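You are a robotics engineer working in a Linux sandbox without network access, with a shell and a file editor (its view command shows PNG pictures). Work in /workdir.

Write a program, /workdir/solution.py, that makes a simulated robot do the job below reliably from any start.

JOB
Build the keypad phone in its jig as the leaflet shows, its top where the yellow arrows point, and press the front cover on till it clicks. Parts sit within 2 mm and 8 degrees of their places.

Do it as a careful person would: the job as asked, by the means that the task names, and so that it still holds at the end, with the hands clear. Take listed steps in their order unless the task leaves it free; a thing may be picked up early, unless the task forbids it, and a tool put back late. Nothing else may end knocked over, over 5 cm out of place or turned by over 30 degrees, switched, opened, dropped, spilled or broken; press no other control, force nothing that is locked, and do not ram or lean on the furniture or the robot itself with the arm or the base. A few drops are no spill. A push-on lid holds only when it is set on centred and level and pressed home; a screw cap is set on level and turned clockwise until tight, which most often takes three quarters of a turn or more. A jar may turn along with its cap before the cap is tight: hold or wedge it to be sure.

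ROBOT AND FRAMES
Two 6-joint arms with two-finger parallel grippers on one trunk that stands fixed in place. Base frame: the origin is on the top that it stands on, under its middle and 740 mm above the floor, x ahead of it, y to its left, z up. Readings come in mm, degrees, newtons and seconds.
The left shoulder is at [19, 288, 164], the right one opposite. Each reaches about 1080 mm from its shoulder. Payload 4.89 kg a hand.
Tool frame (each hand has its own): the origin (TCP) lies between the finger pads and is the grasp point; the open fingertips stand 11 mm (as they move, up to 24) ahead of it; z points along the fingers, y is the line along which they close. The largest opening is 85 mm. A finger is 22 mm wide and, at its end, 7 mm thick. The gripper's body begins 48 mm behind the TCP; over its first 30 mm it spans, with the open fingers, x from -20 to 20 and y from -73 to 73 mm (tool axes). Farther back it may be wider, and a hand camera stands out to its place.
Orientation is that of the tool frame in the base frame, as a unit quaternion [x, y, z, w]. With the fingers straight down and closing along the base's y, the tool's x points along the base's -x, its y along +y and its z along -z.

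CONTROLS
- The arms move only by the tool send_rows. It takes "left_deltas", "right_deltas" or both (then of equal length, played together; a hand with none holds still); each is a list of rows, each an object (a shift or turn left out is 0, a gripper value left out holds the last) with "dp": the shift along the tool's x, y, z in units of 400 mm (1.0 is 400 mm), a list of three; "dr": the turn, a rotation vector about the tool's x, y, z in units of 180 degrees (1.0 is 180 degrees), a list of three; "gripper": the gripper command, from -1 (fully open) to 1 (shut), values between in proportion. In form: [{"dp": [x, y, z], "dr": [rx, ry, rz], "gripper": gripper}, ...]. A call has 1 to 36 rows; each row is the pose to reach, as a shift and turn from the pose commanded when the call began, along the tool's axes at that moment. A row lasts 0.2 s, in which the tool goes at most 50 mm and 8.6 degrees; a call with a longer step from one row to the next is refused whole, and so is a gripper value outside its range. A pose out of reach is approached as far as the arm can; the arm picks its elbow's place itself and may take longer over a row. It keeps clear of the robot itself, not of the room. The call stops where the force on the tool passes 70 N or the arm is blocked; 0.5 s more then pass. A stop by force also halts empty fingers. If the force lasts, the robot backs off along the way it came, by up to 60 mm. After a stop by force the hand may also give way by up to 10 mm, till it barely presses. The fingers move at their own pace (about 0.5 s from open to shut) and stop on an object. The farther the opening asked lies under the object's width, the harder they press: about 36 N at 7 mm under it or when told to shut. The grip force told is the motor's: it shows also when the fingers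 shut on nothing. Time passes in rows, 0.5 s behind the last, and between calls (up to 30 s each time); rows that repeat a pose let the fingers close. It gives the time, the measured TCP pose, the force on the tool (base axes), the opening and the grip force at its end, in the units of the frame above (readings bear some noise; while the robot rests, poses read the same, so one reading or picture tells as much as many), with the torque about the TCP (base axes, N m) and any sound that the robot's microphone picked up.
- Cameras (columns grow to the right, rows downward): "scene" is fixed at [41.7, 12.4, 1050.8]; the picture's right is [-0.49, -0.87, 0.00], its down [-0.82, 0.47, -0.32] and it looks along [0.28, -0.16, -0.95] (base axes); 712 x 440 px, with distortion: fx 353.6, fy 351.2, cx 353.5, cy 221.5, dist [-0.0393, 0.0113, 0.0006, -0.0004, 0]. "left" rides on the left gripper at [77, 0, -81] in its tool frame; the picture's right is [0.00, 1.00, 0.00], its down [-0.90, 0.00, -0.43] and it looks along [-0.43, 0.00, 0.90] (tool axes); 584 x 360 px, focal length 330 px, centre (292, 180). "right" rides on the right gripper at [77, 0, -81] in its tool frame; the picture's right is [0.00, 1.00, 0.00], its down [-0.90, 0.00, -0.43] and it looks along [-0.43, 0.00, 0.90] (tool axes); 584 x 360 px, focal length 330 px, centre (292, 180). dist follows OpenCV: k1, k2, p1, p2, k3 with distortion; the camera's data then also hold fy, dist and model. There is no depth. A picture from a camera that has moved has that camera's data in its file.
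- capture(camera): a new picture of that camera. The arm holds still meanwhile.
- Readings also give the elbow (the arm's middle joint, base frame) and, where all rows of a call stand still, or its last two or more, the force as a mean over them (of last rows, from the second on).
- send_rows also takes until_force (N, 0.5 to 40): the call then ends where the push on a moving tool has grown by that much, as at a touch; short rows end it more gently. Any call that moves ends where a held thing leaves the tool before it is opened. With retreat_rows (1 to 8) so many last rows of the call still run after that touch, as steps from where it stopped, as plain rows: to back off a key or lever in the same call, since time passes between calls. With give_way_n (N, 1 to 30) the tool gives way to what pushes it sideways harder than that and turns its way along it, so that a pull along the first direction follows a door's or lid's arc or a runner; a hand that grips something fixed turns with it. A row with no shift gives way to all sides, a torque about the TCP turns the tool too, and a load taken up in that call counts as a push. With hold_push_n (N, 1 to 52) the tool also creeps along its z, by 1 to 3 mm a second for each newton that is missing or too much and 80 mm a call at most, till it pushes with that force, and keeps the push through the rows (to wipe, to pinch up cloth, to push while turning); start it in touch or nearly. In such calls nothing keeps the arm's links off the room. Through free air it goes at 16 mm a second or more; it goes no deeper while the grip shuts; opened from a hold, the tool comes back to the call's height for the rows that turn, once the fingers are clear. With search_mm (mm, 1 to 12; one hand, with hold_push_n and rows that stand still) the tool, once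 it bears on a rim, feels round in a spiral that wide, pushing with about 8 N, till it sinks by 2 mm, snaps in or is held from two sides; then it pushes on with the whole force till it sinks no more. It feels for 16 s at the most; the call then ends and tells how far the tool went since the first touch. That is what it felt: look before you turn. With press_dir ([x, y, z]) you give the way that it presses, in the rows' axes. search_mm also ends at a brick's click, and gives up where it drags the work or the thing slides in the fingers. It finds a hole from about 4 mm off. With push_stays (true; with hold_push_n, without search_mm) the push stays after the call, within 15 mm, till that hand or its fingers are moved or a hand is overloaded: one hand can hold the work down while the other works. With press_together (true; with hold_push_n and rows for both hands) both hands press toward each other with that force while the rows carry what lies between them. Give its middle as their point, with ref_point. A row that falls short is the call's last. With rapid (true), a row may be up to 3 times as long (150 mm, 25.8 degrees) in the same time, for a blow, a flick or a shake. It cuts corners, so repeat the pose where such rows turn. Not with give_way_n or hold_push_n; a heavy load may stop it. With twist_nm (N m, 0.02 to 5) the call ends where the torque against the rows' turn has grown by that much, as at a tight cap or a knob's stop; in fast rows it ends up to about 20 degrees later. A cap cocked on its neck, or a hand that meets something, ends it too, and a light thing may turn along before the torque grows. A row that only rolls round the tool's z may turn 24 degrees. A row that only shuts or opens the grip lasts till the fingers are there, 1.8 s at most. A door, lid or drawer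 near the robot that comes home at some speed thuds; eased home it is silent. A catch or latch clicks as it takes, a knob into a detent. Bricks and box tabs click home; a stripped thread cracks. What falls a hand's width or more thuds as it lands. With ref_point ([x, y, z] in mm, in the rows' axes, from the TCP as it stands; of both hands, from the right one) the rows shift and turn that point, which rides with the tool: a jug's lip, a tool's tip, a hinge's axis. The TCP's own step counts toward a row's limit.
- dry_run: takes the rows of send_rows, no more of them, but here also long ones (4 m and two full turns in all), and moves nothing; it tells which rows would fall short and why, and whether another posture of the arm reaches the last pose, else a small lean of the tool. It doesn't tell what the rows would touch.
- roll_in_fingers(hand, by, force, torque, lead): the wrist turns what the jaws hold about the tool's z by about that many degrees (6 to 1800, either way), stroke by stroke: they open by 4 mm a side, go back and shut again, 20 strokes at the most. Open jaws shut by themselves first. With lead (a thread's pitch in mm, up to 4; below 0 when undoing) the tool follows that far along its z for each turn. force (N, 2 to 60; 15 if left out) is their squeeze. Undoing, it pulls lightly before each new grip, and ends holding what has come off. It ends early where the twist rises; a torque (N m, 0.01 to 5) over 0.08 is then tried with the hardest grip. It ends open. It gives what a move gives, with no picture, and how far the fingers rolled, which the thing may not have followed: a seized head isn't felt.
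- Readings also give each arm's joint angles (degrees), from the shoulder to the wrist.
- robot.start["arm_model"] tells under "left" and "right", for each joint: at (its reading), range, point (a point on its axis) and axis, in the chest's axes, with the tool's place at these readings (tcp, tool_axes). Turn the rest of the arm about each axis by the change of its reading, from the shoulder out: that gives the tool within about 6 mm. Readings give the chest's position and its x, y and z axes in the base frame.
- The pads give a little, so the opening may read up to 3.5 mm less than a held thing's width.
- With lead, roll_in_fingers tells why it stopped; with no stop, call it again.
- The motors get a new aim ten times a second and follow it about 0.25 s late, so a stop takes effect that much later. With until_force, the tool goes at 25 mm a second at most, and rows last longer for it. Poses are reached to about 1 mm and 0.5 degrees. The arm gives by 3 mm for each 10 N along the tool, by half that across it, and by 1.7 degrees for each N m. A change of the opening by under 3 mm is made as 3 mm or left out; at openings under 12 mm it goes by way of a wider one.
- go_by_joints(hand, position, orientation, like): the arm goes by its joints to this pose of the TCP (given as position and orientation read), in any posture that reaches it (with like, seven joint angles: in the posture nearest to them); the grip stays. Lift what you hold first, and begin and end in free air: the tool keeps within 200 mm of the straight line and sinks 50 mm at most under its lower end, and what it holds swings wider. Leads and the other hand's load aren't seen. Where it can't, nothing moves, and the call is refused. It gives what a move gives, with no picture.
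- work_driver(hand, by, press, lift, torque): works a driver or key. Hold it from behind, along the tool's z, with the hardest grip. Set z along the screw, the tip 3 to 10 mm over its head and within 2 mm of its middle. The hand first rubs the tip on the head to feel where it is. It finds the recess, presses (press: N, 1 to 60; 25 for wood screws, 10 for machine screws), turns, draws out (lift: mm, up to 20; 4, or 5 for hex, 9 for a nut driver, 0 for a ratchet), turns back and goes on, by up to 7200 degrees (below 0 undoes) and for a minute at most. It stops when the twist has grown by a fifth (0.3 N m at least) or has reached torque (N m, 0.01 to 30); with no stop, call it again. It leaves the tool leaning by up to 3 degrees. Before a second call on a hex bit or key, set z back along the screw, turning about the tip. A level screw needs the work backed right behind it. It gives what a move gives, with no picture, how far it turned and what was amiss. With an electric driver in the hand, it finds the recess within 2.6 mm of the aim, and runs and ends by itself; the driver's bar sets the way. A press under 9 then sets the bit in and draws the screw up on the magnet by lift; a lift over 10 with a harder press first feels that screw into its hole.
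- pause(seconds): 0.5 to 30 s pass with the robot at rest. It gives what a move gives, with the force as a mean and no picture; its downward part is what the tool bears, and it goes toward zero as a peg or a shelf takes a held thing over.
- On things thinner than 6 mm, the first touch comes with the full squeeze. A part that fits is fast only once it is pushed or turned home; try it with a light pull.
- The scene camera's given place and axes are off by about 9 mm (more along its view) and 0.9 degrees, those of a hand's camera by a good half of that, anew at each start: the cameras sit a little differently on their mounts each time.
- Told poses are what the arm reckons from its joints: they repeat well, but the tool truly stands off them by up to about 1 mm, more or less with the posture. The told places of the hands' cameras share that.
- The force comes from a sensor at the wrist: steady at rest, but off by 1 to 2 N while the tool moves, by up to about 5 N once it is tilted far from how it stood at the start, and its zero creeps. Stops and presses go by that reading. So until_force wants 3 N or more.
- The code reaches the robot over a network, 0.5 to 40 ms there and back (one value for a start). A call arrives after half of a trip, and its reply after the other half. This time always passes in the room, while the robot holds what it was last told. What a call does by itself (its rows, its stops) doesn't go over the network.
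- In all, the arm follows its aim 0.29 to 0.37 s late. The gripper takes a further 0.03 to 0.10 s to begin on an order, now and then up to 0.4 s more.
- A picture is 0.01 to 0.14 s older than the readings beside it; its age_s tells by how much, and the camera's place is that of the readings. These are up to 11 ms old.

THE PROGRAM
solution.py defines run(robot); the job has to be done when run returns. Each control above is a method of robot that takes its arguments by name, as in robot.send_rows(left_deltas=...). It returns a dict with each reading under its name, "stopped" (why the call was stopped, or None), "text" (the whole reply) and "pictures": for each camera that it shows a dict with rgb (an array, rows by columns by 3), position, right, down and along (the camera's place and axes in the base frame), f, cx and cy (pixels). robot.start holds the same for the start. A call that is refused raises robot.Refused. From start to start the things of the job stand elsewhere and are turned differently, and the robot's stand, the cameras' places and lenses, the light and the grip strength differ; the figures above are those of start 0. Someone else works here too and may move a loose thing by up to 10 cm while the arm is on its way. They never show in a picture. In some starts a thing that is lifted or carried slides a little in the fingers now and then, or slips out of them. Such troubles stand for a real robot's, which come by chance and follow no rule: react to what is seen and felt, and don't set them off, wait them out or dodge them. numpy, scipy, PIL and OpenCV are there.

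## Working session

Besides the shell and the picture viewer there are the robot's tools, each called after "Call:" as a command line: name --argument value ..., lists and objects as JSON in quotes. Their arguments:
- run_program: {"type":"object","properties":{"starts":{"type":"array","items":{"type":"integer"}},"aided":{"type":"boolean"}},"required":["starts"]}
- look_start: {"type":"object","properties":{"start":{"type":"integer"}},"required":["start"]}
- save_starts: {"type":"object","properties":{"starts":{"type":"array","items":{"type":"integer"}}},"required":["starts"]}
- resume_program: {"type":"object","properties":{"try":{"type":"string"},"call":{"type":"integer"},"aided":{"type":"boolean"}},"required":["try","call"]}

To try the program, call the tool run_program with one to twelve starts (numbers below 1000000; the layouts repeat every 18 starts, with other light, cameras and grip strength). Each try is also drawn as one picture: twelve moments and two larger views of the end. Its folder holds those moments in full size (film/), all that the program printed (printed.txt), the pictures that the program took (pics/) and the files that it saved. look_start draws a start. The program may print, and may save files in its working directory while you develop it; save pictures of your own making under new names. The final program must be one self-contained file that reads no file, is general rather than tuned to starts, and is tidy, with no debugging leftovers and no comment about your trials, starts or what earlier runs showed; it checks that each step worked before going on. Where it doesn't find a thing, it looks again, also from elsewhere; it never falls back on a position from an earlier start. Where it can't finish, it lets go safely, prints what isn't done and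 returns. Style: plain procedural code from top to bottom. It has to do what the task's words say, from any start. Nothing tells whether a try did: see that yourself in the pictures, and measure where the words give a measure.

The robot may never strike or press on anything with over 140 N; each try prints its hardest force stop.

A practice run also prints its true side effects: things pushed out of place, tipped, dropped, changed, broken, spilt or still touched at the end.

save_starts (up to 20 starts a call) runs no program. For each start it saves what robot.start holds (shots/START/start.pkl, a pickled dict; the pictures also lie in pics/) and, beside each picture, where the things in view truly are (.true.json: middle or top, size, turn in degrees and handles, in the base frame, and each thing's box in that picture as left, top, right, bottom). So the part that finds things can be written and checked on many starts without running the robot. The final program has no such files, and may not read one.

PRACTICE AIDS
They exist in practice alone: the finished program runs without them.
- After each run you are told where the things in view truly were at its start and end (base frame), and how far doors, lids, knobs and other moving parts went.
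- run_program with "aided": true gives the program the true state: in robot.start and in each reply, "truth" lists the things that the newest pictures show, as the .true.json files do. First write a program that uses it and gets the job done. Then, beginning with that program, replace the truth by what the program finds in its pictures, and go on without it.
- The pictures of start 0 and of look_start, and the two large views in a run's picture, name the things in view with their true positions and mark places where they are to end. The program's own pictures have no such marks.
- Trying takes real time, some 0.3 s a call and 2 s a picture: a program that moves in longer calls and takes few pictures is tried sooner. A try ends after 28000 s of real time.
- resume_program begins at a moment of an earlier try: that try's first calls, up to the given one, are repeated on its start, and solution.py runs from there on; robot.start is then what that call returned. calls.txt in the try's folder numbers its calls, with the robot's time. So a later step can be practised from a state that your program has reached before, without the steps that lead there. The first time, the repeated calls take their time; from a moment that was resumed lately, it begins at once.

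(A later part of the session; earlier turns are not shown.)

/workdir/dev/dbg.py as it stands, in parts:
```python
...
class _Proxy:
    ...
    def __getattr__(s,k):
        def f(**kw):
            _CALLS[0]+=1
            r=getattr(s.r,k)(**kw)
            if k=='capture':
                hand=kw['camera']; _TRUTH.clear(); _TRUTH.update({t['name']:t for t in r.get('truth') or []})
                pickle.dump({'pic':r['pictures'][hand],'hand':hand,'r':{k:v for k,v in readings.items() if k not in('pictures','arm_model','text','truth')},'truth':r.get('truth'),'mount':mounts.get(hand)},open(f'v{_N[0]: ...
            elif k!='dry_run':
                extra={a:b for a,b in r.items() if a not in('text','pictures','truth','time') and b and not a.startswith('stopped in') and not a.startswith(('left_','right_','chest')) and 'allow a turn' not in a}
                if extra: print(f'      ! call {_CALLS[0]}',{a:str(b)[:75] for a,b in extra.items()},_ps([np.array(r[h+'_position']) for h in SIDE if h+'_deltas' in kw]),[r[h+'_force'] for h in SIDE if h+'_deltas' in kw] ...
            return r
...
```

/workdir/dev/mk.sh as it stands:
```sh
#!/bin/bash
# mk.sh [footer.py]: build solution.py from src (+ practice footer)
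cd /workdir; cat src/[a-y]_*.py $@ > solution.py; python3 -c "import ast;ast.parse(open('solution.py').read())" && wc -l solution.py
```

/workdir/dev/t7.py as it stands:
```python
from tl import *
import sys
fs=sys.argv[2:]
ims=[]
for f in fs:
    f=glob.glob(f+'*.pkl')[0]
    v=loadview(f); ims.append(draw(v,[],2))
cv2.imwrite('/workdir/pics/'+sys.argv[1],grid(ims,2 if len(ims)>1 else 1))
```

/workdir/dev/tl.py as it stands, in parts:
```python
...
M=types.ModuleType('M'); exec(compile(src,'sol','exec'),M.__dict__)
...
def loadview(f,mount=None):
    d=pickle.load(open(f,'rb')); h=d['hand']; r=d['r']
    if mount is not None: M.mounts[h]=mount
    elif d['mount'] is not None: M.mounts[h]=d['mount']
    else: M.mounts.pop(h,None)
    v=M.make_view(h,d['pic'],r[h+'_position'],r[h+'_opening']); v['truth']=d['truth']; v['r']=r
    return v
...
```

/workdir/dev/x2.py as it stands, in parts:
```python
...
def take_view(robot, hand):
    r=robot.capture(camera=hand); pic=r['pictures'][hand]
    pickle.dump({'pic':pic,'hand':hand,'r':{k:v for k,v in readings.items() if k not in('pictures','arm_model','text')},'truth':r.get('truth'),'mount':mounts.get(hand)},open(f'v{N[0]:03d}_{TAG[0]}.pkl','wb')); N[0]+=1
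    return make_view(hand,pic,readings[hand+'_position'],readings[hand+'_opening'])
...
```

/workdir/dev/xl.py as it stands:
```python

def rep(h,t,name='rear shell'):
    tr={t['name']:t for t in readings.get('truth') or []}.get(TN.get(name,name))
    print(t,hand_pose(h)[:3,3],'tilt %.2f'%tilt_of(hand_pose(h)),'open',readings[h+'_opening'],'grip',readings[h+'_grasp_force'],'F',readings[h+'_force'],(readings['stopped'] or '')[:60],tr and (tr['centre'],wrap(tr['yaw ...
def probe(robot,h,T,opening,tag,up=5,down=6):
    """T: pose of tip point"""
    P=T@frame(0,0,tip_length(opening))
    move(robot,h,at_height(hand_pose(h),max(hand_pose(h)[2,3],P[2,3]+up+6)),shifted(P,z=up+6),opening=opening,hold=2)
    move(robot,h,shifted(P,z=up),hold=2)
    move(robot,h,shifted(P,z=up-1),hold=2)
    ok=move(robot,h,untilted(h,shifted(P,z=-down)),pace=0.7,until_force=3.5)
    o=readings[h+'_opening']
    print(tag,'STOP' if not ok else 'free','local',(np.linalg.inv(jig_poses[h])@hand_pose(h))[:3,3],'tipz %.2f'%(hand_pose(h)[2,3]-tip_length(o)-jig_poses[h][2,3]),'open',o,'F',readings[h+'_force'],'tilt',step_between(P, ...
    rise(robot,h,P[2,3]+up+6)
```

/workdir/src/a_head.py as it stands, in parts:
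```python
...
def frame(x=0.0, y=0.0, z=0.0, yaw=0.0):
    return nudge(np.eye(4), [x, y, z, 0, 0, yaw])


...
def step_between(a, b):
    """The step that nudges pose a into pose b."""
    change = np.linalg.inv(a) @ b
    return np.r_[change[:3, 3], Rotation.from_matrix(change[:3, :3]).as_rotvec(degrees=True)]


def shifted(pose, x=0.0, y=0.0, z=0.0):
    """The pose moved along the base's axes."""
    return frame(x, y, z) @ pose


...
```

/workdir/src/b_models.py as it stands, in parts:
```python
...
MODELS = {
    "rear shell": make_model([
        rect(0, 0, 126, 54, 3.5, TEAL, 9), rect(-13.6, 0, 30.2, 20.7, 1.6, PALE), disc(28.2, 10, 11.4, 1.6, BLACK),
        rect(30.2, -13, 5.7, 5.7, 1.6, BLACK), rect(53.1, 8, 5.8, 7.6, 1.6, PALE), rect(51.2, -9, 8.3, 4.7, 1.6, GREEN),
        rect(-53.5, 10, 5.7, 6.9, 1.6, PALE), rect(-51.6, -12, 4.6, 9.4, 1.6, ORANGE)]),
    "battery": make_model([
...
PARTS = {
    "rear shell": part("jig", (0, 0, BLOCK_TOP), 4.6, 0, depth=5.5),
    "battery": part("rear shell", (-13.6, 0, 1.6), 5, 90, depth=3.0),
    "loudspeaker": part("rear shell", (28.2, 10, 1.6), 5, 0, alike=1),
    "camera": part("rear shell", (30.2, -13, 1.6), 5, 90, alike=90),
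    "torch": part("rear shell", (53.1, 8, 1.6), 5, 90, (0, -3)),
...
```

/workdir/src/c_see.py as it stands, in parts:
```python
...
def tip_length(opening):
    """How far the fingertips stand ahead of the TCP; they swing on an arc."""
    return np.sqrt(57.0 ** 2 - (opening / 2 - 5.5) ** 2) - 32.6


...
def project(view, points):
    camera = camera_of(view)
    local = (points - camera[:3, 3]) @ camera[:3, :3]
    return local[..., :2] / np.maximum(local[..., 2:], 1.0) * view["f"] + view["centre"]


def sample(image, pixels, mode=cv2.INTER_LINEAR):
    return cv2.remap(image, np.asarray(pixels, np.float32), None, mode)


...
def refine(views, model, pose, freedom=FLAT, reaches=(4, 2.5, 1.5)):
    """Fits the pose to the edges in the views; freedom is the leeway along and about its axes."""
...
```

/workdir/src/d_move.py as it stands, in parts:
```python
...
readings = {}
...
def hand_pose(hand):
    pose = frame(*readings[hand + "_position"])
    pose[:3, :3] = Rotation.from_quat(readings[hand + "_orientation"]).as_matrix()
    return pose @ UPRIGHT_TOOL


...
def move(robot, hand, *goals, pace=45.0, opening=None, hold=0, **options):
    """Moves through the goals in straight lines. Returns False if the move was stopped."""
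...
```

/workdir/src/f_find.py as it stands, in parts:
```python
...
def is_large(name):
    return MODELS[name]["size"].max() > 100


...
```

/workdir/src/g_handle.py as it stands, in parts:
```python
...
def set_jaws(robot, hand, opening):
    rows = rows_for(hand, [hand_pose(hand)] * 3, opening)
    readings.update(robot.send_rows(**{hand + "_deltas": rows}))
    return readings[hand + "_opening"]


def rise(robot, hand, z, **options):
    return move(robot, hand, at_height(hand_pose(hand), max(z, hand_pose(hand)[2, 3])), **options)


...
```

```bash
cd /workdir; cut -c1-190 runs/015_start0/printed.txt | head -170
```

```text
      ! call 37 {'stopped': 'stopped in row 21 (left hand): the force on the tool changed by as much as '} ([ 321.5 -100.7   45. ]) [[0.1, 0.9, 0.7]]
[38 v1] calibrate ('left', '<321.23 -100.50 -0.60 | -0.1 t0.0>', array([-8.83, -1.08, -3.39])) 
[56 v10] survey ('left', 6) 
      ! call 90 {'stopped': 'stopped in row 21 (right hand): the force on the tool changed by as much as'} ([ 321.3 -100.    45.4]) [[0.6, 0.0, 0.0]]
[91 v16] calibrate ('right', '<321.57 -100.05 -0.20 | 0.1 t0.0>', array([-0.8 , -1.43, -4.48])) 
[109 v25] survey ('right', 6) 
[109] ----------- rear shell
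[115 v31] examine rear shell guess <262.67 45.31 13.00 | 6.9 t0.0> -> <262.40 45.17 12.82 | 7.0 t0.0>  TRUE [263.0, 45.0, 19.0] 7 t0 z[13.0, 24.0]
[116 v33] choose_grip (<0.00 0.00 19.49 | 0.0 t0.0>, 54.00, True) 
[124 v34] lower err [-0.09  0.05 -0.71] yaw 0.37 F [0.6, 0.0, -0.2] 
[125 v33] pick <-0.38 0.00 -19.58 | 0.0 t0.1> opening 53.9 f 21.1  TRUE [263.0, 45.0, 19.0] 7 t0 z[13.0, 24.0]
[128 v34] check_hold <0.29 0.00 -19.58 | 0.0 t0.1> opening 53.9 part at <319.34 -99.01 35.02 | -1.3 t0.2>  TRUE [320.0, -99.0, 41.0] -2 t0 z[36.0, 47.0]
[131 v35] lower err [0.07 0.35 1.02] yaw 0.17 F [0.0, 0.3, 2.8] 
[139 v35] examine rear shell guess <321.57 -100.05 21.80 | 0.1 t0.0> -> <321.25 -99.83 21.68 | 0.2 t0.0>  TRUE [322.0, -100.0, 28.0] 0 t0 z[22.0, 33.0]
[139 v35] in_place rear shell True err [-0.32  0.23 -0.11  0.    0.    0.1 ]  TRUE [322.0, -100.0, 28.0] 0 t0 z[22.0, 33.0]
[139 v31] fit_part =========== rear shell done  TRUE [322.0, -100.0, 28.0] 0 t0 z[22.0, 33.0]
[139] ----------- battery
[145 v37] examine battery guess <212.34 209.92 13.00 | 7.4 t0.0> -> <212.47 210.65 12.28 | 7.1 t0.0>  TRUE [213.0, 211.0, 16.0] 7 t0 z[13.0, 18.0]
[146 v39] choose_grip (<0.00 0.00 23.14 | 90.0 t0.0>, 50.00, True) 
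[154 v40] lower err [-0.4   0.18 -0.12] yaw -0.38 F [0.2, -0.4, 0.1] 
[155 v39] pick <-0.23 -0.00 -23.12 | -90.0 t0.0> opening 50.0 f 20.8  TRUE [213.0, 211.0, 16.0] 7 t0 z[13.0, 18.0]
[158 v40] check_hold <0.13 0.00 -23.12 | -90.0 t0.0> opening 50.0 part at <306.93 -97.93 37.68 | -0.6 t0.3>  TRUE [307.0, -98.0, 41.0] -1 t0 z[38.0, 44.0]
[163 v41] lower err [ 0.35 -0.31  0.28] yaw -0.16 F [0.3, 0.2, -0.2] 
[171 v41] examine battery guess <307.65 -99.86 23.40 | 0.2 t0.0> -> <307.50 -100.58 23.23 | -0.3 t0.0>  TRUE [308.0, -101.0, 26.0] 0 t0 z[24.0, 29.0]
[171 v41] in_place battery True err [-0.15 -0.72 -0.17  0.    0.   -0.44]  TRUE [308.0, -101.0, 26.0] 0 t0 z[24.0, 29.0]
[171 v37] fit_part =========== battery done  TRUE [308.0, -101.0, 26.0] 0 t0 z[24.0, 29.0]
[171] ----------- loudspeaker
[177 v43] examine loudspeaker guess <274.11 242.85 13.00 | 7.3 t0.0> -> <274.48 243.17 12.33 | 6.8 t0.0>  TRUE [275.0, 243.0, 16.0] 7 t0 z[13.0, 18.0]
[178 v45] choose_grip (<0.00 0.00 26.61 | 0.0 t0.0>, 18.36, True) 
[186 v46] lower err [-0.47 -0.11  0.56] yaw -0.09 F [0.6, -0.2, -0.3] 
[187 v45] pick <0.47 0.00 -26.77 | 0.0 t0.0> opening 17.5 f 17.3  TRUE [275.0, 243.0, 16.0] 7 t0 z[13.0, 18.0]
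[190 v46] check_hold <0.48 0.00 -26.77 | 0.0 t0.0> opening 17.5 part at <346.37 -88.46 37.33 | -1.4 t0.1>  TRUE [346.0, -88.0, 41.0] -10 t0 z[38.0, 43.0]
[195 v47] lower err [-0.05  0.25  0.83] yaw 0.07 F [0.7, -0.4, 1.4] 
[203 v47] examine loudspeaker guess <349.42 -89.75 23.40 | 0.2 t0.0> -> <348.79 -89.77 23.97 | 0.4 t0.0>  TRUE [349.0, -90.0, 26.0] -9 t0 z[24.0, 29.0]
[203 v47] in_place loudspeaker True err [-0.63 -0.02  0.58  0.    0.    0.21]  TRUE [349.0, -90.0, 26.0] -9 t0 z[24.0, 29.0]
[203 v43] fit_part =========== loudspeaker done  TRUE [349.0, -90.0, 26.0] -9 t0 z[24.0, 29.0]
[203] ----------- camera
[209 v49] examine camera guess <279.66 198.33 13.00 | 6.4 t0.0> -> <279.39 198.92 12.12 | 6.9 t0.0>  TRUE [280.0, 199.0, 16.0] 7 t0 z[13.0, 18.0]
[210 v51] choose_grip (<0.00 0.00 26.69 | 90.0 t0.0>, 10.00, True) 
[218 v52] lower err [-0.19  0.33 -0.01] yaw -0.03 F [0.4, -0.2, 0.1] 
[219 v51] pick <-0.30 -0.00 -26.58 | -90.0 t0.1> opening 10.1 f 22.9  TRUE [280.0, 199.0, 16.0] 7 t0 z[13.0, 18.0]
[222 v52] check_hold <-0.31 0.00 -26.58 | -90.0 t0.1> opening 10.1 part at <348.92 -111.60 37.02 | -1.1 t0.2>  TRUE [349.0, -112.0, 40.0] -2 t1 z[38.0, 43.0]
[227 v53] lower err [0.32 0.38 0.72] yaw -0.08 F [0.5, -0.1, -0.2] 
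[235 v53] examine camera guess <351.49 -112.74 23.40 | 0.2 t0.0> -> <351.72 -112.65 23.40 | -2.7 t0.0>  TRUE [352.0, -113.0, 26.0] 0 t0 z[24.0, 29.0]
[235 v53] in_place camera True err [ 0.23  0.09 -0.    0.    0.   -2.84]  TRUE [352.0, -113.0, 26.0] 0 t0 z[24.0, 29.0]
[235 v49] fit_part =========== camera done  TRUE [352.0, -113.0, 26.0] 0 t0 z[24.0, 29.0]
[235] ----------- torch
[241 v55] examine torch guess <351.97 101.63 13.00 | 6.7 t0.0> -> <351.84 101.31 13.36 | 6.3 t0.0>  TRUE [352.0, 102.0, 16.0] 7 t0 z[13.0, 18.0]
[242 v57] choose_grip (<0.00 -3.00 26.68 | 90.0 t0.0>, 9.00, True) 
[250 v58] lower err [-0.95 -0.24 -0.24] yaw 0.14 F [0.5, 0.2, 0.0] 
[253 v57] pick None opening 8.4 f 0.2  TRUE [352.0, 102.0, 16.0] 7 t0 z[13.0, 18.0]
[256 v58] examine torch guess <351.84 101.31 13.36 | 6.3 t0.0> -> None  TRUE [340.0, 100.0, 10.0] -6 t90 z[5.0, 14.0]
[259 v59] examine torch guess <351.97 101.63 13.00 | 6.7 t0.0> -> None  TRUE [340.0, 100.0, 10.0] -6 t90 z[5.0, 14.0]
      ! call 265 {'stopped': 'stopped in row 15 (left hand): the force on the tool passed its limit at 70', 'stops so far': '1, the hardest at 70 N'} ([ 563.8 -309.6   85.5]) [[-3.0, 1.2, 2.
      ! call 267 {'stops so far': '1, the hardest at 70 N'} ([ 523.8 -365.3   68.4]) [[0.9, 1.1, -0.4]]
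[268 v60] examine torch guess <549.78 -343.04 13.00 | -138.1 t0.0> -> None  TRUE [340.0, 100.0, 10.0] -6 t90 z[5.0, 14.0]
      ! call 270 {'stops so far': '1, the hardest at 70 N'} ([ 347.  -230.2  104.5]) [[0.5, 1.5, 0.4]]
      ! call 273 {'stops so far': '1, the hardest at 70 N'} ([ 215.9 -230.7  105.4]) [[-0.1, 0.3, 0.0]]
      ! call 276 {'stops so far': '1, the hardest at 70 N'} ([ 226.  -330.4  104.4]) [[-0.3, 0.9, -0.3]]
      ! call 279 {'stops so far': '1, the hardest at 70 N'} ([ 351.  -329.6  105.3]) [[-0.2, 0.9, 0.5]]
      ! call 282 {'stops so far': '1, the hardest at 70 N'} ([ 351.1 -431.2  104.1]) [[-0.3, 1.0, 0.5]]
      ! call 285 {'stops so far': '1, the hardest at 70 N'} ([ 251.4 -420.1  105.4]) [[0.2, 0.4, 0.2]]
[286 v61] survey ('left', 6) 
      ! call 287 {'stops so far': '1, the hardest at 70 N'} ([367.1 287.  679. ]) [[-0.6, 0.5, -0.4]]
      ! call 288 {'stops so far': '1, the hardest at 70 N'} ([ 364.7 -287.5  679.9]) [[0.4, -0.1, -0.6]]
      ! call 289 {'stops so far': '1, the hardest at 70 N'} ([ 10.4  91.1 680.6]) [[0.4, 0.6, 0.1]]
      ! call 290 {'stops so far': '1, the hardest at 70 N'} ([298.9 -60.1 330.7]) [[0.5, 0.2, -0.4]]
      ! call 292 {'stops so far': '1, the hardest at 70 N'} ([346.5  32.  105.8]) [[0.4, 0.1, -0.3]]
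      ! call 295 {'stops so far': '1, the hardest at 70 N'} ([215.9  29.6 104.7]) [[0.5, 0.1, -0.8]]
      ! call 298 {'stops so far': '1, the hardest at 70 N'} ([226.7 130.  103.9]) [[0.4, -0.3, -0.1]]
      ! call 301 {'stops so far': '1, the hardest at 70 N'} ([352.8 129.9 105.2]) [[0.1, -0.1, -0.6]]
      ! call 304 {'stops so far': '1, the hardest at 70 N'} ([350.2 230.  105.1]) [[0.3, 0.0, -0.3]]
      ! call 307 {'stops so far': '1, the hardest at 70 N'} ([251.8 220.1 105.1]) [[0.0, 0.0, -0.2]]
[308 v67] survey ('right', 6) 
      ! call 310 {'stops so far': '1, the hardest at 70 N'} ([297.4  86.6  68.4]) [[0.2, -0.1, -0.3]]
[311 v73] examine torch guess <330.66 98.38 13.00 | 18.9 t0.0> -> None  TRUE [340.0, 100.0, 10.0] -6 t90 z[5.0, 14.0]
Not finished: the torch was not found. Still to be fitted: ['torch', 'headphone socket', 'charging socket', 'motor', 'main board', 'display', 'earpiece', 'call key strip', 'keypad', 'front c
      ! call 312 {'stops so far': '1, the hardest at 70 N'} ([297.4  87.2 150. ]) [[0.3, 0.0, -0.8]]
```

```bash
cd /workdir && sed -i "s/and not a.startswith('stopped in') and/and not a.startswith(('stopped in','stops so')) and/" dev/dbg.py && cat > dev/x3.py <<'E'

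def run(robot):
    robot=_Proxy(robot)
    readings.update(robot.start); h='right'
    P0=hand_pose(h); rep(h,'start','torch')
    def dz(d,o=None,n=3):
        readings.update(robot.send_rows(right_deltas=[{'dp':[0,0,-d/400],**({} if o is None else {'gripper':1-o/42.5})}]*n))
    dz(-3.0); dz(0.6)
    for i in range(9):
        set_jaws(robot,h,4); rep(h,'closed tip %.2f'%(hand_pose(h)[2,3]-tip_length(8)),'torch')
        if readings['stopped'] or readings[h+'_opening']<7: break
        set_jaws(robot,h,18); rep(h,'   open','torch')
        dz(0.4)
    take_view(robot,h)
E
dev/mk.sh dev/dbg.py dev/xl.py dev/x3.py; cd dev;  python3 t7.py g1.png ../runs/015_start0/v055 ../runs/015_start0/v056 ../runs/015_start0/v057 ../runs/015_start0/v058
```

```text
946 solution.py
```

Call:
resume_program --try "015_start0" --call 250 --aided true

```text
start 0: the program ran to its end; ended at 294 s after 22 calls; force stops 0; side effects: bar torch is still touched; picture: runs/016_start0/film.png
truly, at the start (base frame, mm): rear shell middle [263.0, 45.0, 19.0], turned -83.0 degrees; flat battery middle [213.0, 211.0, 16.0], turned -83.0 degrees; round loudspeaker middle [275.0, 243.0, 16.0], turned -83.0 degrees; main board middle [254.0, 125.0, 14.0], turned -83.0 degrees; display middle [245.0, -350.0, 15.0], turned -94.0 degrees; call key strip middle [241.0, -411.0, 16.0], turned -94.0 degrees; number keypad middle [320.0, -355.0, 16.0], turned -94.0 degrees; front cover middle [285.0, -272.0, 10.0], turned -94.0 degrees; leaflet middle [590.0, -148.0, 133.0], turned -89.0 degrees; parts board middle [277.0, 138.0, 7.0], turned -83.0 degrees
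truly, at the end (base frame, mm): rear shell middle [322.0, -100.0, 28.0], turned -90.0 degrees; flat battery middle [308.0, -100.0, 26.0], turned -90.0 degrees; round loudspeaker middle [349.0, -90.0, 26.0], turned -99.0 degrees; main board middle [254.0, 125.0, 14.0], turned -83.0 degrees; display middle [245.0, -350.0, 15.0], turned -94.0 degrees; number keypad middle [320.0, -355.0, 16.0], turned -94.0 degrees; front cover middle [285.0, -272.0, 10.0], turned -94.0 degrees; parts board middle [277.0, 138.0, 7.0], turned -83.0 degrees; leaflet middle [590.0, -148.0, 133.0], turned -89.0 degrees; parts board middle [301.0, -335.0, 7.0], turned -94.0 degrees
start [351.1  97.7  39.8] tilt 0.41 open 17.8 grip 0.0 F [0.5, 0.2, 0.0]  None
closed tip 13.52 [350.9  98.   37.9] tilt 0.41 open 9.1 grip 26.1 F [0.4, -0.3, 0.2]  None
   open [350.9  98.   37.9] tilt 0.41 open 17.8 grip 0.1 F [0.5, 0.2, -0.2]  None
closed tip 13.52 [350.9  98.   37.9] tilt 0.41 open 8.8 grip 26.1 F [0.3, -0.1, -0.1]  None
   open [350.9  98.   37.9] tilt 0.41 open 17.8 grip 0.1 F [0.4, -0.1, -0.4]  None
closed tip 14.52 [351.1  97.8  38.9] tilt 0.41 open 8.8 grip 26.3 F [0.5, 0.0, -0.2]  None
   open [351.1  97.8  38.8] tilt 0.41 open 17.8 grip 0.0 F [0.4, 0.2, -0.4]  None
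closed tip 14.52 [351.1  97.8  38.9] tilt 0.41 open 8.8 grip 26.2 F [0.4, 0.0, -0.1]  None
   open [351.1  97.8  38.9] tilt 0.41 open 17.8 grip 0.0 F [0.3, 0.2, -0.3]  None
closed tip 15.52 [351.6  98.9  39.9] tilt 0.41 open 9.1 grip 26.4 F [0.6, 0.2, -0.4]  None
   open [351.6  98.8  39.8] tilt 0.41 open 17.8 grip 0.1 F [0.8, 0.2, -0.6]  None
closed tip 15.62 [351.6  98.8  40. ] tilt 0.41 open 8.8 grip 25.8 F [0.9, 0.3, 0.1]  None
   open [351.6  98.8  40. ] tilt 0.41 open 17.8 grip 0.1 F [0.7, 0.2, -0.3]  None
closed tip 17.32 [351.5  98.7  41.7] tilt 0.36 open 0.0 grip 26.4 F [1.0, 1.0, 3.4]  None
```

View /workdir/pics/g1.png

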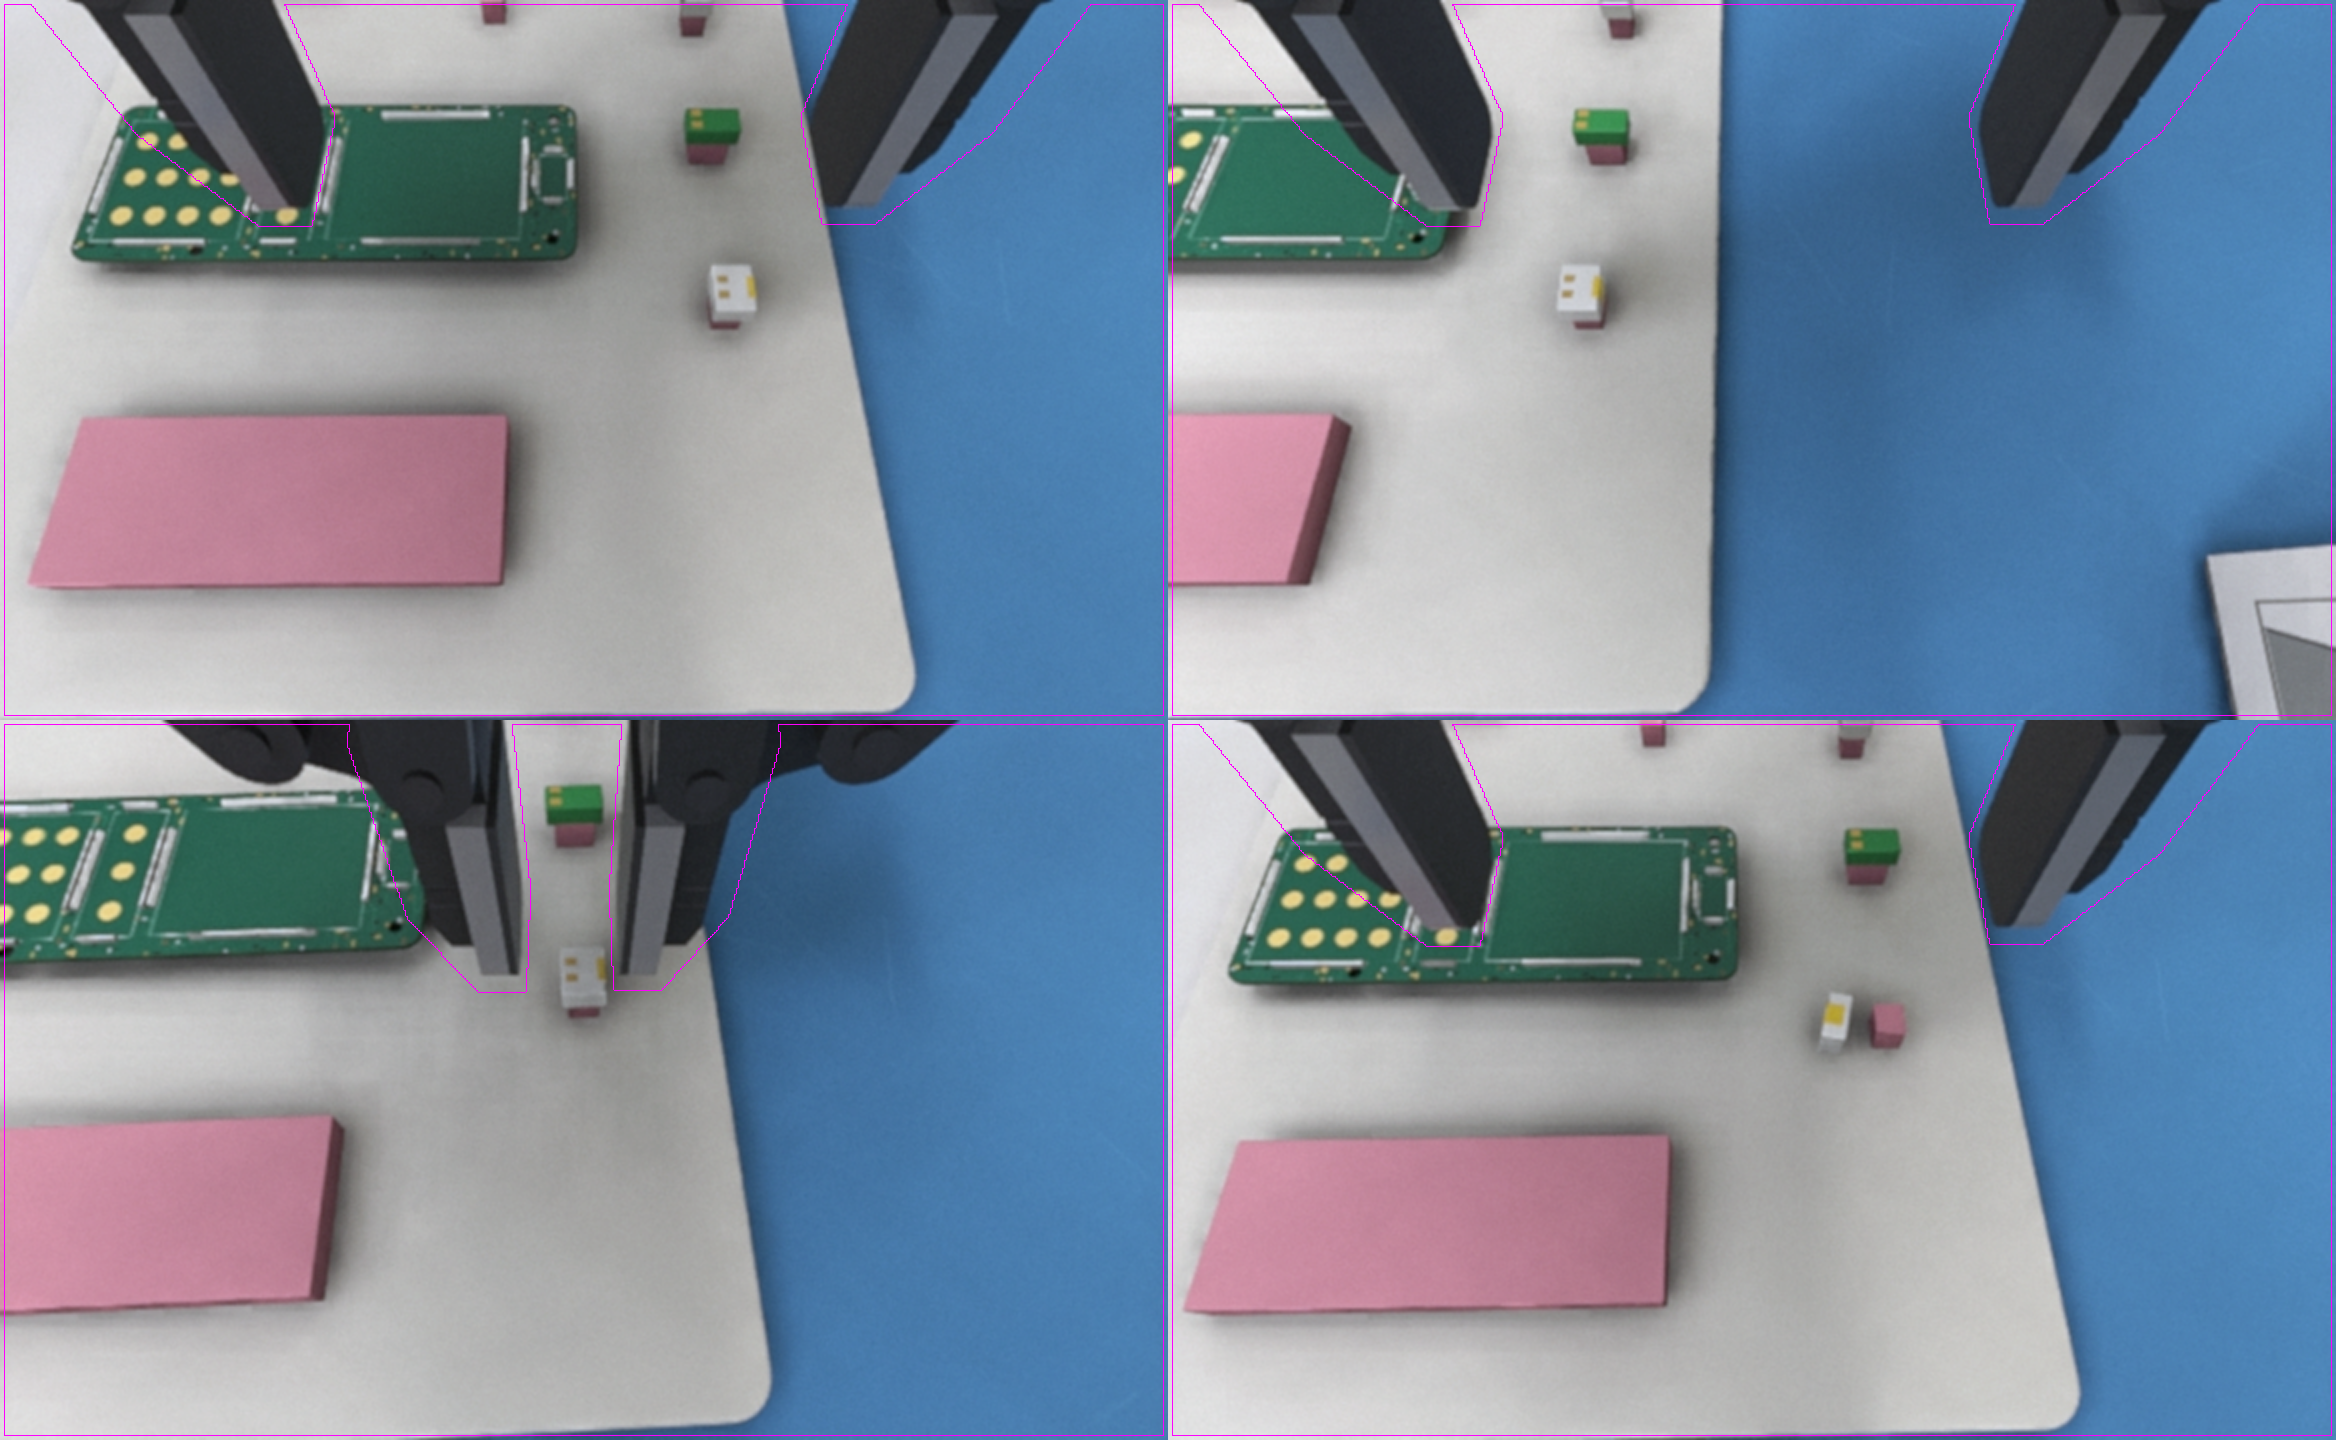

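```bash
cd /workdir && cat > dev/x3.py <<'E'

def run(robot):
    readings.update(robot.start); h='right'
    rise(robot,h,120,opening=30)
    move(robot,h,frame(330,-90,120,0),hold=2)
    C=[hand_pose(h)]
    def send(poses,**k):
        steps=np.array([step_between(C[0],p) for p in poses])*[-1,1,-1,-1,1,-1]
        readings.update(robot.send_rows(right_deltas=[{'dp':(s[:3]/400).tolist(),'dr':(s[3:]/180).tolist()} for s in steps],**k)); C[0]=poses[-1]
        return (hand_pose(h)-C[0])[:3,3]
    B=C[0]
    print('creep down z')
    for i in range(14):
        e=send([shifted(B,z=-0.3*i)]*2); print(i,e,hand_pose(h)[:3,3],readings['right_joint angles'])
    print('creep y')
    for i in range(14):
        e=send([shifted(B,y=-0.3*i)]*2); print(i,e,hand_pose(h)[:3,3],readings['right_joint angles'])
    rng=np.random.default_rng(0)
    def ramp(a,b,n): return [shifted(a,*((b-a)[:3,3]*(i+1)/n)) for i in range(n)]
    for tag,off,n,hold,k in (('slow',(0,0,6),5,2,{}),('one',(0,0,6),1,2,{}),('one nohold',(0,0,6),1,0,{}),('diag',(5,5,6),1,2,{}),('diagslow',(5,5,6),5,2,{}),('force',(0,0,6),1,2,{'until_force':5}),('longhold',(0,0,6),1,12,{})):
        E=[]
        for j in range(7):
            G=shifted(B,*rng.uniform(-8,8,3))
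            send([shifted(G,*off)]*2)
            E.append(send(ramp(C[0],G,n)+[G]*hold,**k))
        E=np.array(E); print(tag,'mean',E.mean(0),'sd',E.std(0))
E
dev/mk.sh dev/dbg.py dev/xl.py dev/x3.py
```

```text
958 solution.py
```

Call:
resume_program --try "015_start0" --call 139

```text
start 0: the program ran to its end; ended at 308 s after 128 calls; force stops 0; side effects: none; picture: runs/017_start0/film.png
truly, at the start (base frame, mm): rear shell middle [263.0, 45.0, 19.0], turned -83.0 degrees; flat battery middle [213.0, 211.0, 16.0], turned -83.0 degrees; round loudspeaker middle [275.0, 243.0, 16.0], turned -83.0 degrees; main board middle [254.0, 125.0, 14.0], turned -83.0 degrees; display middle [245.0, -350.0, 15.0], turned -94.0 degrees; call key strip middle [241.0, -411.0, 16.0], turned -94.0 degrees; number keypad middle [320.0, -355.0, 16.0], turned -94.0 degrees; front cover middle [285.0, -272.0, 10.0], turned -94.0 degrees; leaflet middle [590.0, -148.0, 133.0], turned -89.0 degrees; parts board middle [277.0, 138.0, 7.0], turned -83.0 degrees
truly, at the end (base frame, mm): rear shell middle [322.0, -100.0, 28.0], turned -90.0 degrees; flat battery middle [213.0, 211.0, 16.0], turned -83.0 degrees; round loudspeaker middle [275.0, 243.0, 16.0], turned -83.0 degrees; main board middle [254.0, 125.0, 14.0], turned -83.0 degrees; display middle [245.0, -350.0, 15.0], turned -94.0 degrees; call key strip middle [241.0, -411.0, 16.0], turned -94.0 degrees; number keypad middle [320.0, -355.0, 16.0], turned -94.0 degrees; front cover middle [285.0, -272.0, 10.0], turned -94.0 degrees; parts board middle [277.0, 138.0, 7.0], turned -83.0 degrees; leaflet middle [590.0, -148.0, 133.0], turned -89.0 degrees; parts board middle [301.0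, -335.0, 7.0], turned -94.0 degrees

2 [0.  0.  0.6] [330.4 -90.  119.7] [32.3, -2.0, 0.0, 127.4, 125.5, 89.9, 32.2]
3 [-0.1  0.3 -0.1] [330.3 -89.7 118.7] [32.3, -1.9, 0.0, 127.5, 125.7, 89.9, 32.2]
4 [-0.1  0.3  0.2] [330.3 -89.7 118.7] [32.3, -1.9, 0.0, 127.5, 125.7, 89.9, 32.2]
5 [-0.1  0.3  0.5] [330.3 -89.7 118.7] [32.3, -1.9, 0.0, 127.5, 125.7, 89.9, 32.2]
6 [ 0.2  0.1 -0.2] [330.6 -89.9 117.7] [32.3, -1.8, 0.0, 127.6, 125.9, 89.9, 32.2]
7 [0.2 0.1 0.2] [330.6 -89.9 117.8] [32.3, -1.8, 0.0, 127.6, 125.9, 89.9, 32.2]
8 [0.2 0.1 0.5] [330.6 -89.9 117.8] [32.3, -1.8, 0.0, 127.6, 125.9, 89.9, 32.2]
9 [0.2 0.1 0.8] [330.6 -89.9 117.8] [32.3, -1.8, 0.0, 127.6, 125.9, 89.9, 32.2]
10 [ 0.   0.  -0.1] [330.4 -90.  116.6] [32.3, -1.7, 0.0, 127.7, 126.1, 89.9, 32.2]
11 [0.  0.  0.2] [330.4 -90.  116.6] [32.3, -1.7, 0.0, 127.7, 126.1, 89.9, 32.2]
12 [0.  0.  0.5] [330.4 -90.  116.6] [32.3, -1.7, 0.0, 127.7, 126.1, 89.9, 32.2]
13 [ 0.1  0.1 -0.3] [330.5 -89.9 115.5] [32.3, -1.6, 0.0, 127.8, 126.3, 89.9, 32.2]
creep y
0 [-0.1  0.1  0.2] [330.3 -89.9 119.9] [32.3, -2.0, 0.0, 127.4, 125.5, 89.9, 32.2]
1 [0.  0.4 0.1] [330.4 -89.9 119.8] [32.3, -2.0, 0.0, 127.4, 125.5, 89.9, 32.2]
2 [0.  0.7 0.1] [330.4 -89.9 119.8] [32.3, -2.0, 0.0, 127.4, 125.5, 89.9, 32.2]
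3 [ 0.4 -0.4 -0.1] [330.8 -91.3 119.6] [32.1, -2.2, 0.0, 127.6, 125.5, 89.9, 32.0]
4 [ 0.3  0.  -0.1] [330.7 -91.2 119.6] [32.1, -2.2, 0.0, 127.5, 125.5, 89.9, 32.0]
5 [ 0.3  0.2 -0.1] [330.7 -91.3 119.6] [32.1, -2.2, 0.0, 127.5, 125.5, 89.9, 32.0]
6 [ 0.3  0.6 -0.1] [330.7 -91.2 119.6] [32.1, -2.2, 0.0, 127.6, 125.5, 89.9, 32.0]
7 [-0.2 -0.1  0.1] [330.2 -92.2 119.8] [32.1, -2.3, 0.0, 127.7, 125.5, 89.9, 31.9]
8 [-0.2  0.2  0.1] [330.2 -92.2 119.8] [32.1, -2.3, 0.0, 127.7, 125.5, 89.9, 31.9]
9 [-0.2  0.5  0.1] [330.2 -92.2 119.8] [32.1, -2.3, 0.0, 127.7, 125.5, 89.9, 31.9]
10 [ 0.2 -0.7  0.1] [330.6 -93.7 119.8] [31.9, -2.4, 0.0, 127.8, 125.5, 89.9, 31.7]
11 [ 0.1 -0.4  0. ] [330.5 -93.7 119.7] [31.9, -2.4, 0.0, 127.8, 125.5, 89.9, 31.7]
12 [ 0.1 -0.1  0.1] [330.5 -93.7 119.8] [31.9, -2.4, 0.0, 127.8, 125.5, 89.9, 31.7]
13 [0.1 0.2 0.1] [330.5 -93.7 119.8] [31.9, -2.4, 0.0, 127.8, 125.5, 89.9, 31.7]
slow mean [-0.04  0.03  0.22] sd [0.27 0.25 0.38]
one mean [0.04 0.17 0.42] sd [0.29 0.18 0.25]
one nohold mean [-0.19  0.31  0.31] sd [0.32 0.28 0.19]
diag mean [-0.19  0.51  0.15] sd [0.25 0.16 0.17]
diagslow mean [ 0.3  0.3 -0. ] sd [0.27 0.34 0.27]
force mean [0.31 0.11 0.11] sd [0.24 0.26 0.23]
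longhold mean [0.18 0.33 0.15] sd [0.2  0.24 0.17]
```

```bash
cd /workdir && cut -c1-190 runs/017_start0/printed.txt
```

```text
creep down z
0 [0.1 0.  0.1] [330.5 -90.  119.8] [32.3, -2.0, 0.0, 127.4, 125.5, 89.9, 32.2]
1 [0.  0.  0.3] [330.4 -90.  119.7] [32.3, -2.0, 0.0, 127.4, 125.5, 89.9, 32.2]
2 [0.  0.  0.6] [330.4 -90.  119.7] [32.3, -2.0, 0.0, 127.4, 125.5, 89.9, 32.2]
3 [-0.1  0.3 -0.1] [330.3 -89.7 118.7] [32.3, -1.9, 0.0, 127.5, 125.7, 89.9, 32.2]
4 [-0.1  0.3  0.2] [330.3 -89.7 118.7] [32.3, -1.9, 0.0, 127.5, 125.7, 89.9, 32.2]
5 [-0.1  0.3  0.5] [330.3 -89.7 118.7] [32.3, -1.9, 0.0, 127.5, 125.7, 89.9, 32.2]
6 [ 0.2  0.1 -0.2] [330.6 -89.9 117.7] [32.3, -1.8, 0.0, 127.6, 125.9, 89.9, 32.2]
7 [0.2 0.1 0.2] [330.6 -89.9 117.8] [32.3, -1.8, 0.0, 127.6, 125.9, 89.9, 32.2]
8 [0.2 0.1 0.5] [330.6 -89.9 117.8] [32.3, -1.8, 0.0, 127.6, 125.9, 89.9, 32.2]
9 [0.2 0.1 0.8] [330.6 -89.9 117.8] [32.3, -1.8, 0.0, 127.6, 125.9, 89.9, 32.2]
10 [ 0.   0.  -0.1] [330.4 -90.  116.6] [32.3, -1.7, 0.0, 127.7, 126.1, 89.9, 32.2]
11 [0.  0.  0.2] [330.4 -90.  116.6] [32.3, -1.7, 0.0, 127.7, 126.1, 89.9, 32.2]
12 [0.  0.  0.5] [330.4 -90.  116.6] [32.3, -1.7, 0.0, 127.7, 126.1, 89.9, 32.2]
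13 [ 0.1  0.1 -0.3] [330.5 -89.9 115.5] [32.3, -1.6, 0.0, 127.8, 126.3, 89.9, 32.2]
creep y
0 [-0.1  0.1  0.2] [330.3 -89.9 119.9] [32.3, -2.0, 0.0, 127.4, 125.5, 89.9, 32.2]
1 [0.  0.4 0.1] [330.4 -89.9 119.8] [32.3, -2.0, 0.0, 127.4, 125.5, 89.9, 32.2]
2 [0.  0.7 0.1] [330.4 -89.9 119.8] [32.3, -2.0, 0.0, 127.4, 125.5, 89.9, 32.2]
3 [ 0.4 -0.4 -0.1] [330.8 -91.3 119.6] [32.1, -2.2, 0.0, 127.6, 125.5, 89.9, 32.0]
4 [ 0.3  0.  -0.1] [330.7 -91.2 119.6] [32.1, -2.2, 0.0, 127.5, 125.5, 89.9, 32.0]
5 [ 0.3  0.2 -0.1] [330.7 -91.3 119.6] [32.1, -2.2, 0.0, 127.5, 125.5, 89.9, 32.0]
6 [ 0.3  0.6 -0.1] [330.7 -91.2 119.6] [32.1, -2.2, 0.0, 127.6, 125.5, 89.9, 32.0]
7 [-0.2 -0.1  0.1] [330.2 -92.2 119.8] [32.1, -2.3, 0.0, 127.7, 125.5, 89.9, 31.9]
8 [-0.2  0.2  0.1] [330.2 -92.2 119.8] [32.1, -2.3, 0.0, 127.7, 125.5, 89.9, 31.9]
9 [-0.2  0.5  0.1] [330.2 -92.2 119.8] [32.1, -2.3, 0.0, 127.7, 125.5, 89.9, 31.9]
10 [ 0.2 -0.7  0.1] [330.6 -93.7 119.8] [31.9, -2.4, 0.0, 127.8, 125.5, 89.9, 31.7]
11 [ 0.1 -0.4  0. ] [330.5 -93.7 119.7] [31.9, -2.4, 0.0, 127.8, 125.5, 89.9, 31.7]
12 [ 0.1 -0.1  0.1] [330.5 -93.7 119.8] [31.9, -2.4, 0.0, 127.8, 125.5, 89.9, 31.7]
13 [0.1 0.2 0.1] [330.5 -93.7 119.8] [31.9, -2.4, 0.0, 127.8, 125.5, 89.9, 31.7]
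slow mean [-0.04  0.03  0.22] sd [0.27 0.25 0.38]
one mean [0.04 0.17 0.42] sd [0.29 0.18 0.25]
one nohold mean [-0.19  0.31  0.31] sd [0.32 0.28 0.19]
diag mean [-0.19  0.51  0.15] sd [0.25 0.16 0.17]
diagslow mean [ 0.3  0.3 -0. ] sd [0.27 0.34 0.27]
force mean [0.31 0.11 0.11] sd [0.24 0.26 0.23]
longhold mean [0.18 0.33 0.15] sd [0.2  0.24 0.17]
```

```bash
cd /workdir/dev && cat > t8.py <<'E'
from tl import *
def rect_view(v,pose,z,x0,x1,y0,y1,sc):
    xs=np.arange(x1,x0,-1/sc); ys=np.arange(y1,y0,-1/sc)
    Y,X=np.meshgrid(ys,xs)
    P=np.dstack([X,Y,np.full(X.shape,z)])
    px=M.project(v,P@pose[:3,:3].T+pose[:3,3])
    im=np.clip(M.sample(v['rgb'],px,cv2.INTER_CUBIC)*1.5,0,255).astype(np.uint8)[:,:,::-1].copy()
    f=lambda x,y:(int(round((y1-y)*sc)),int(round((x1-x)*sc)))
    return im,f
if __name__=='__main__':
    ims=[]
    for f in ('v034_check','v035','v036'):
        v=loadview(glob.glob('../runs/015_start0/'+f+'*')[0])
        g=M.frame(319.34,-99.01,35.02,-1.3) if 'check' in f else M.frame(321.25,-99.83,21.68,0.2)
        pose=M.refine([v],M.MODELS['rear shell'],g)
        im,fn=rect_view(v,pose,3.4,-66,66,-29,29,11)
        for n,p in M.PARTS.items():
            if p['rests_on']=='rear shell' and not M.is_large(n):
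                s=M.MODELS[n]['size']/2; c=p['seat'][:2,3]
                cv2.rectangle(im,fn(*(c+s)),fn(*(c-s)),(0,0,255),1)
        ims.append(im)
    cv2.imwrite('../pics/g1.png',np.hstack(ims))
E
python3 t8.py
```

```text
(no output)
```

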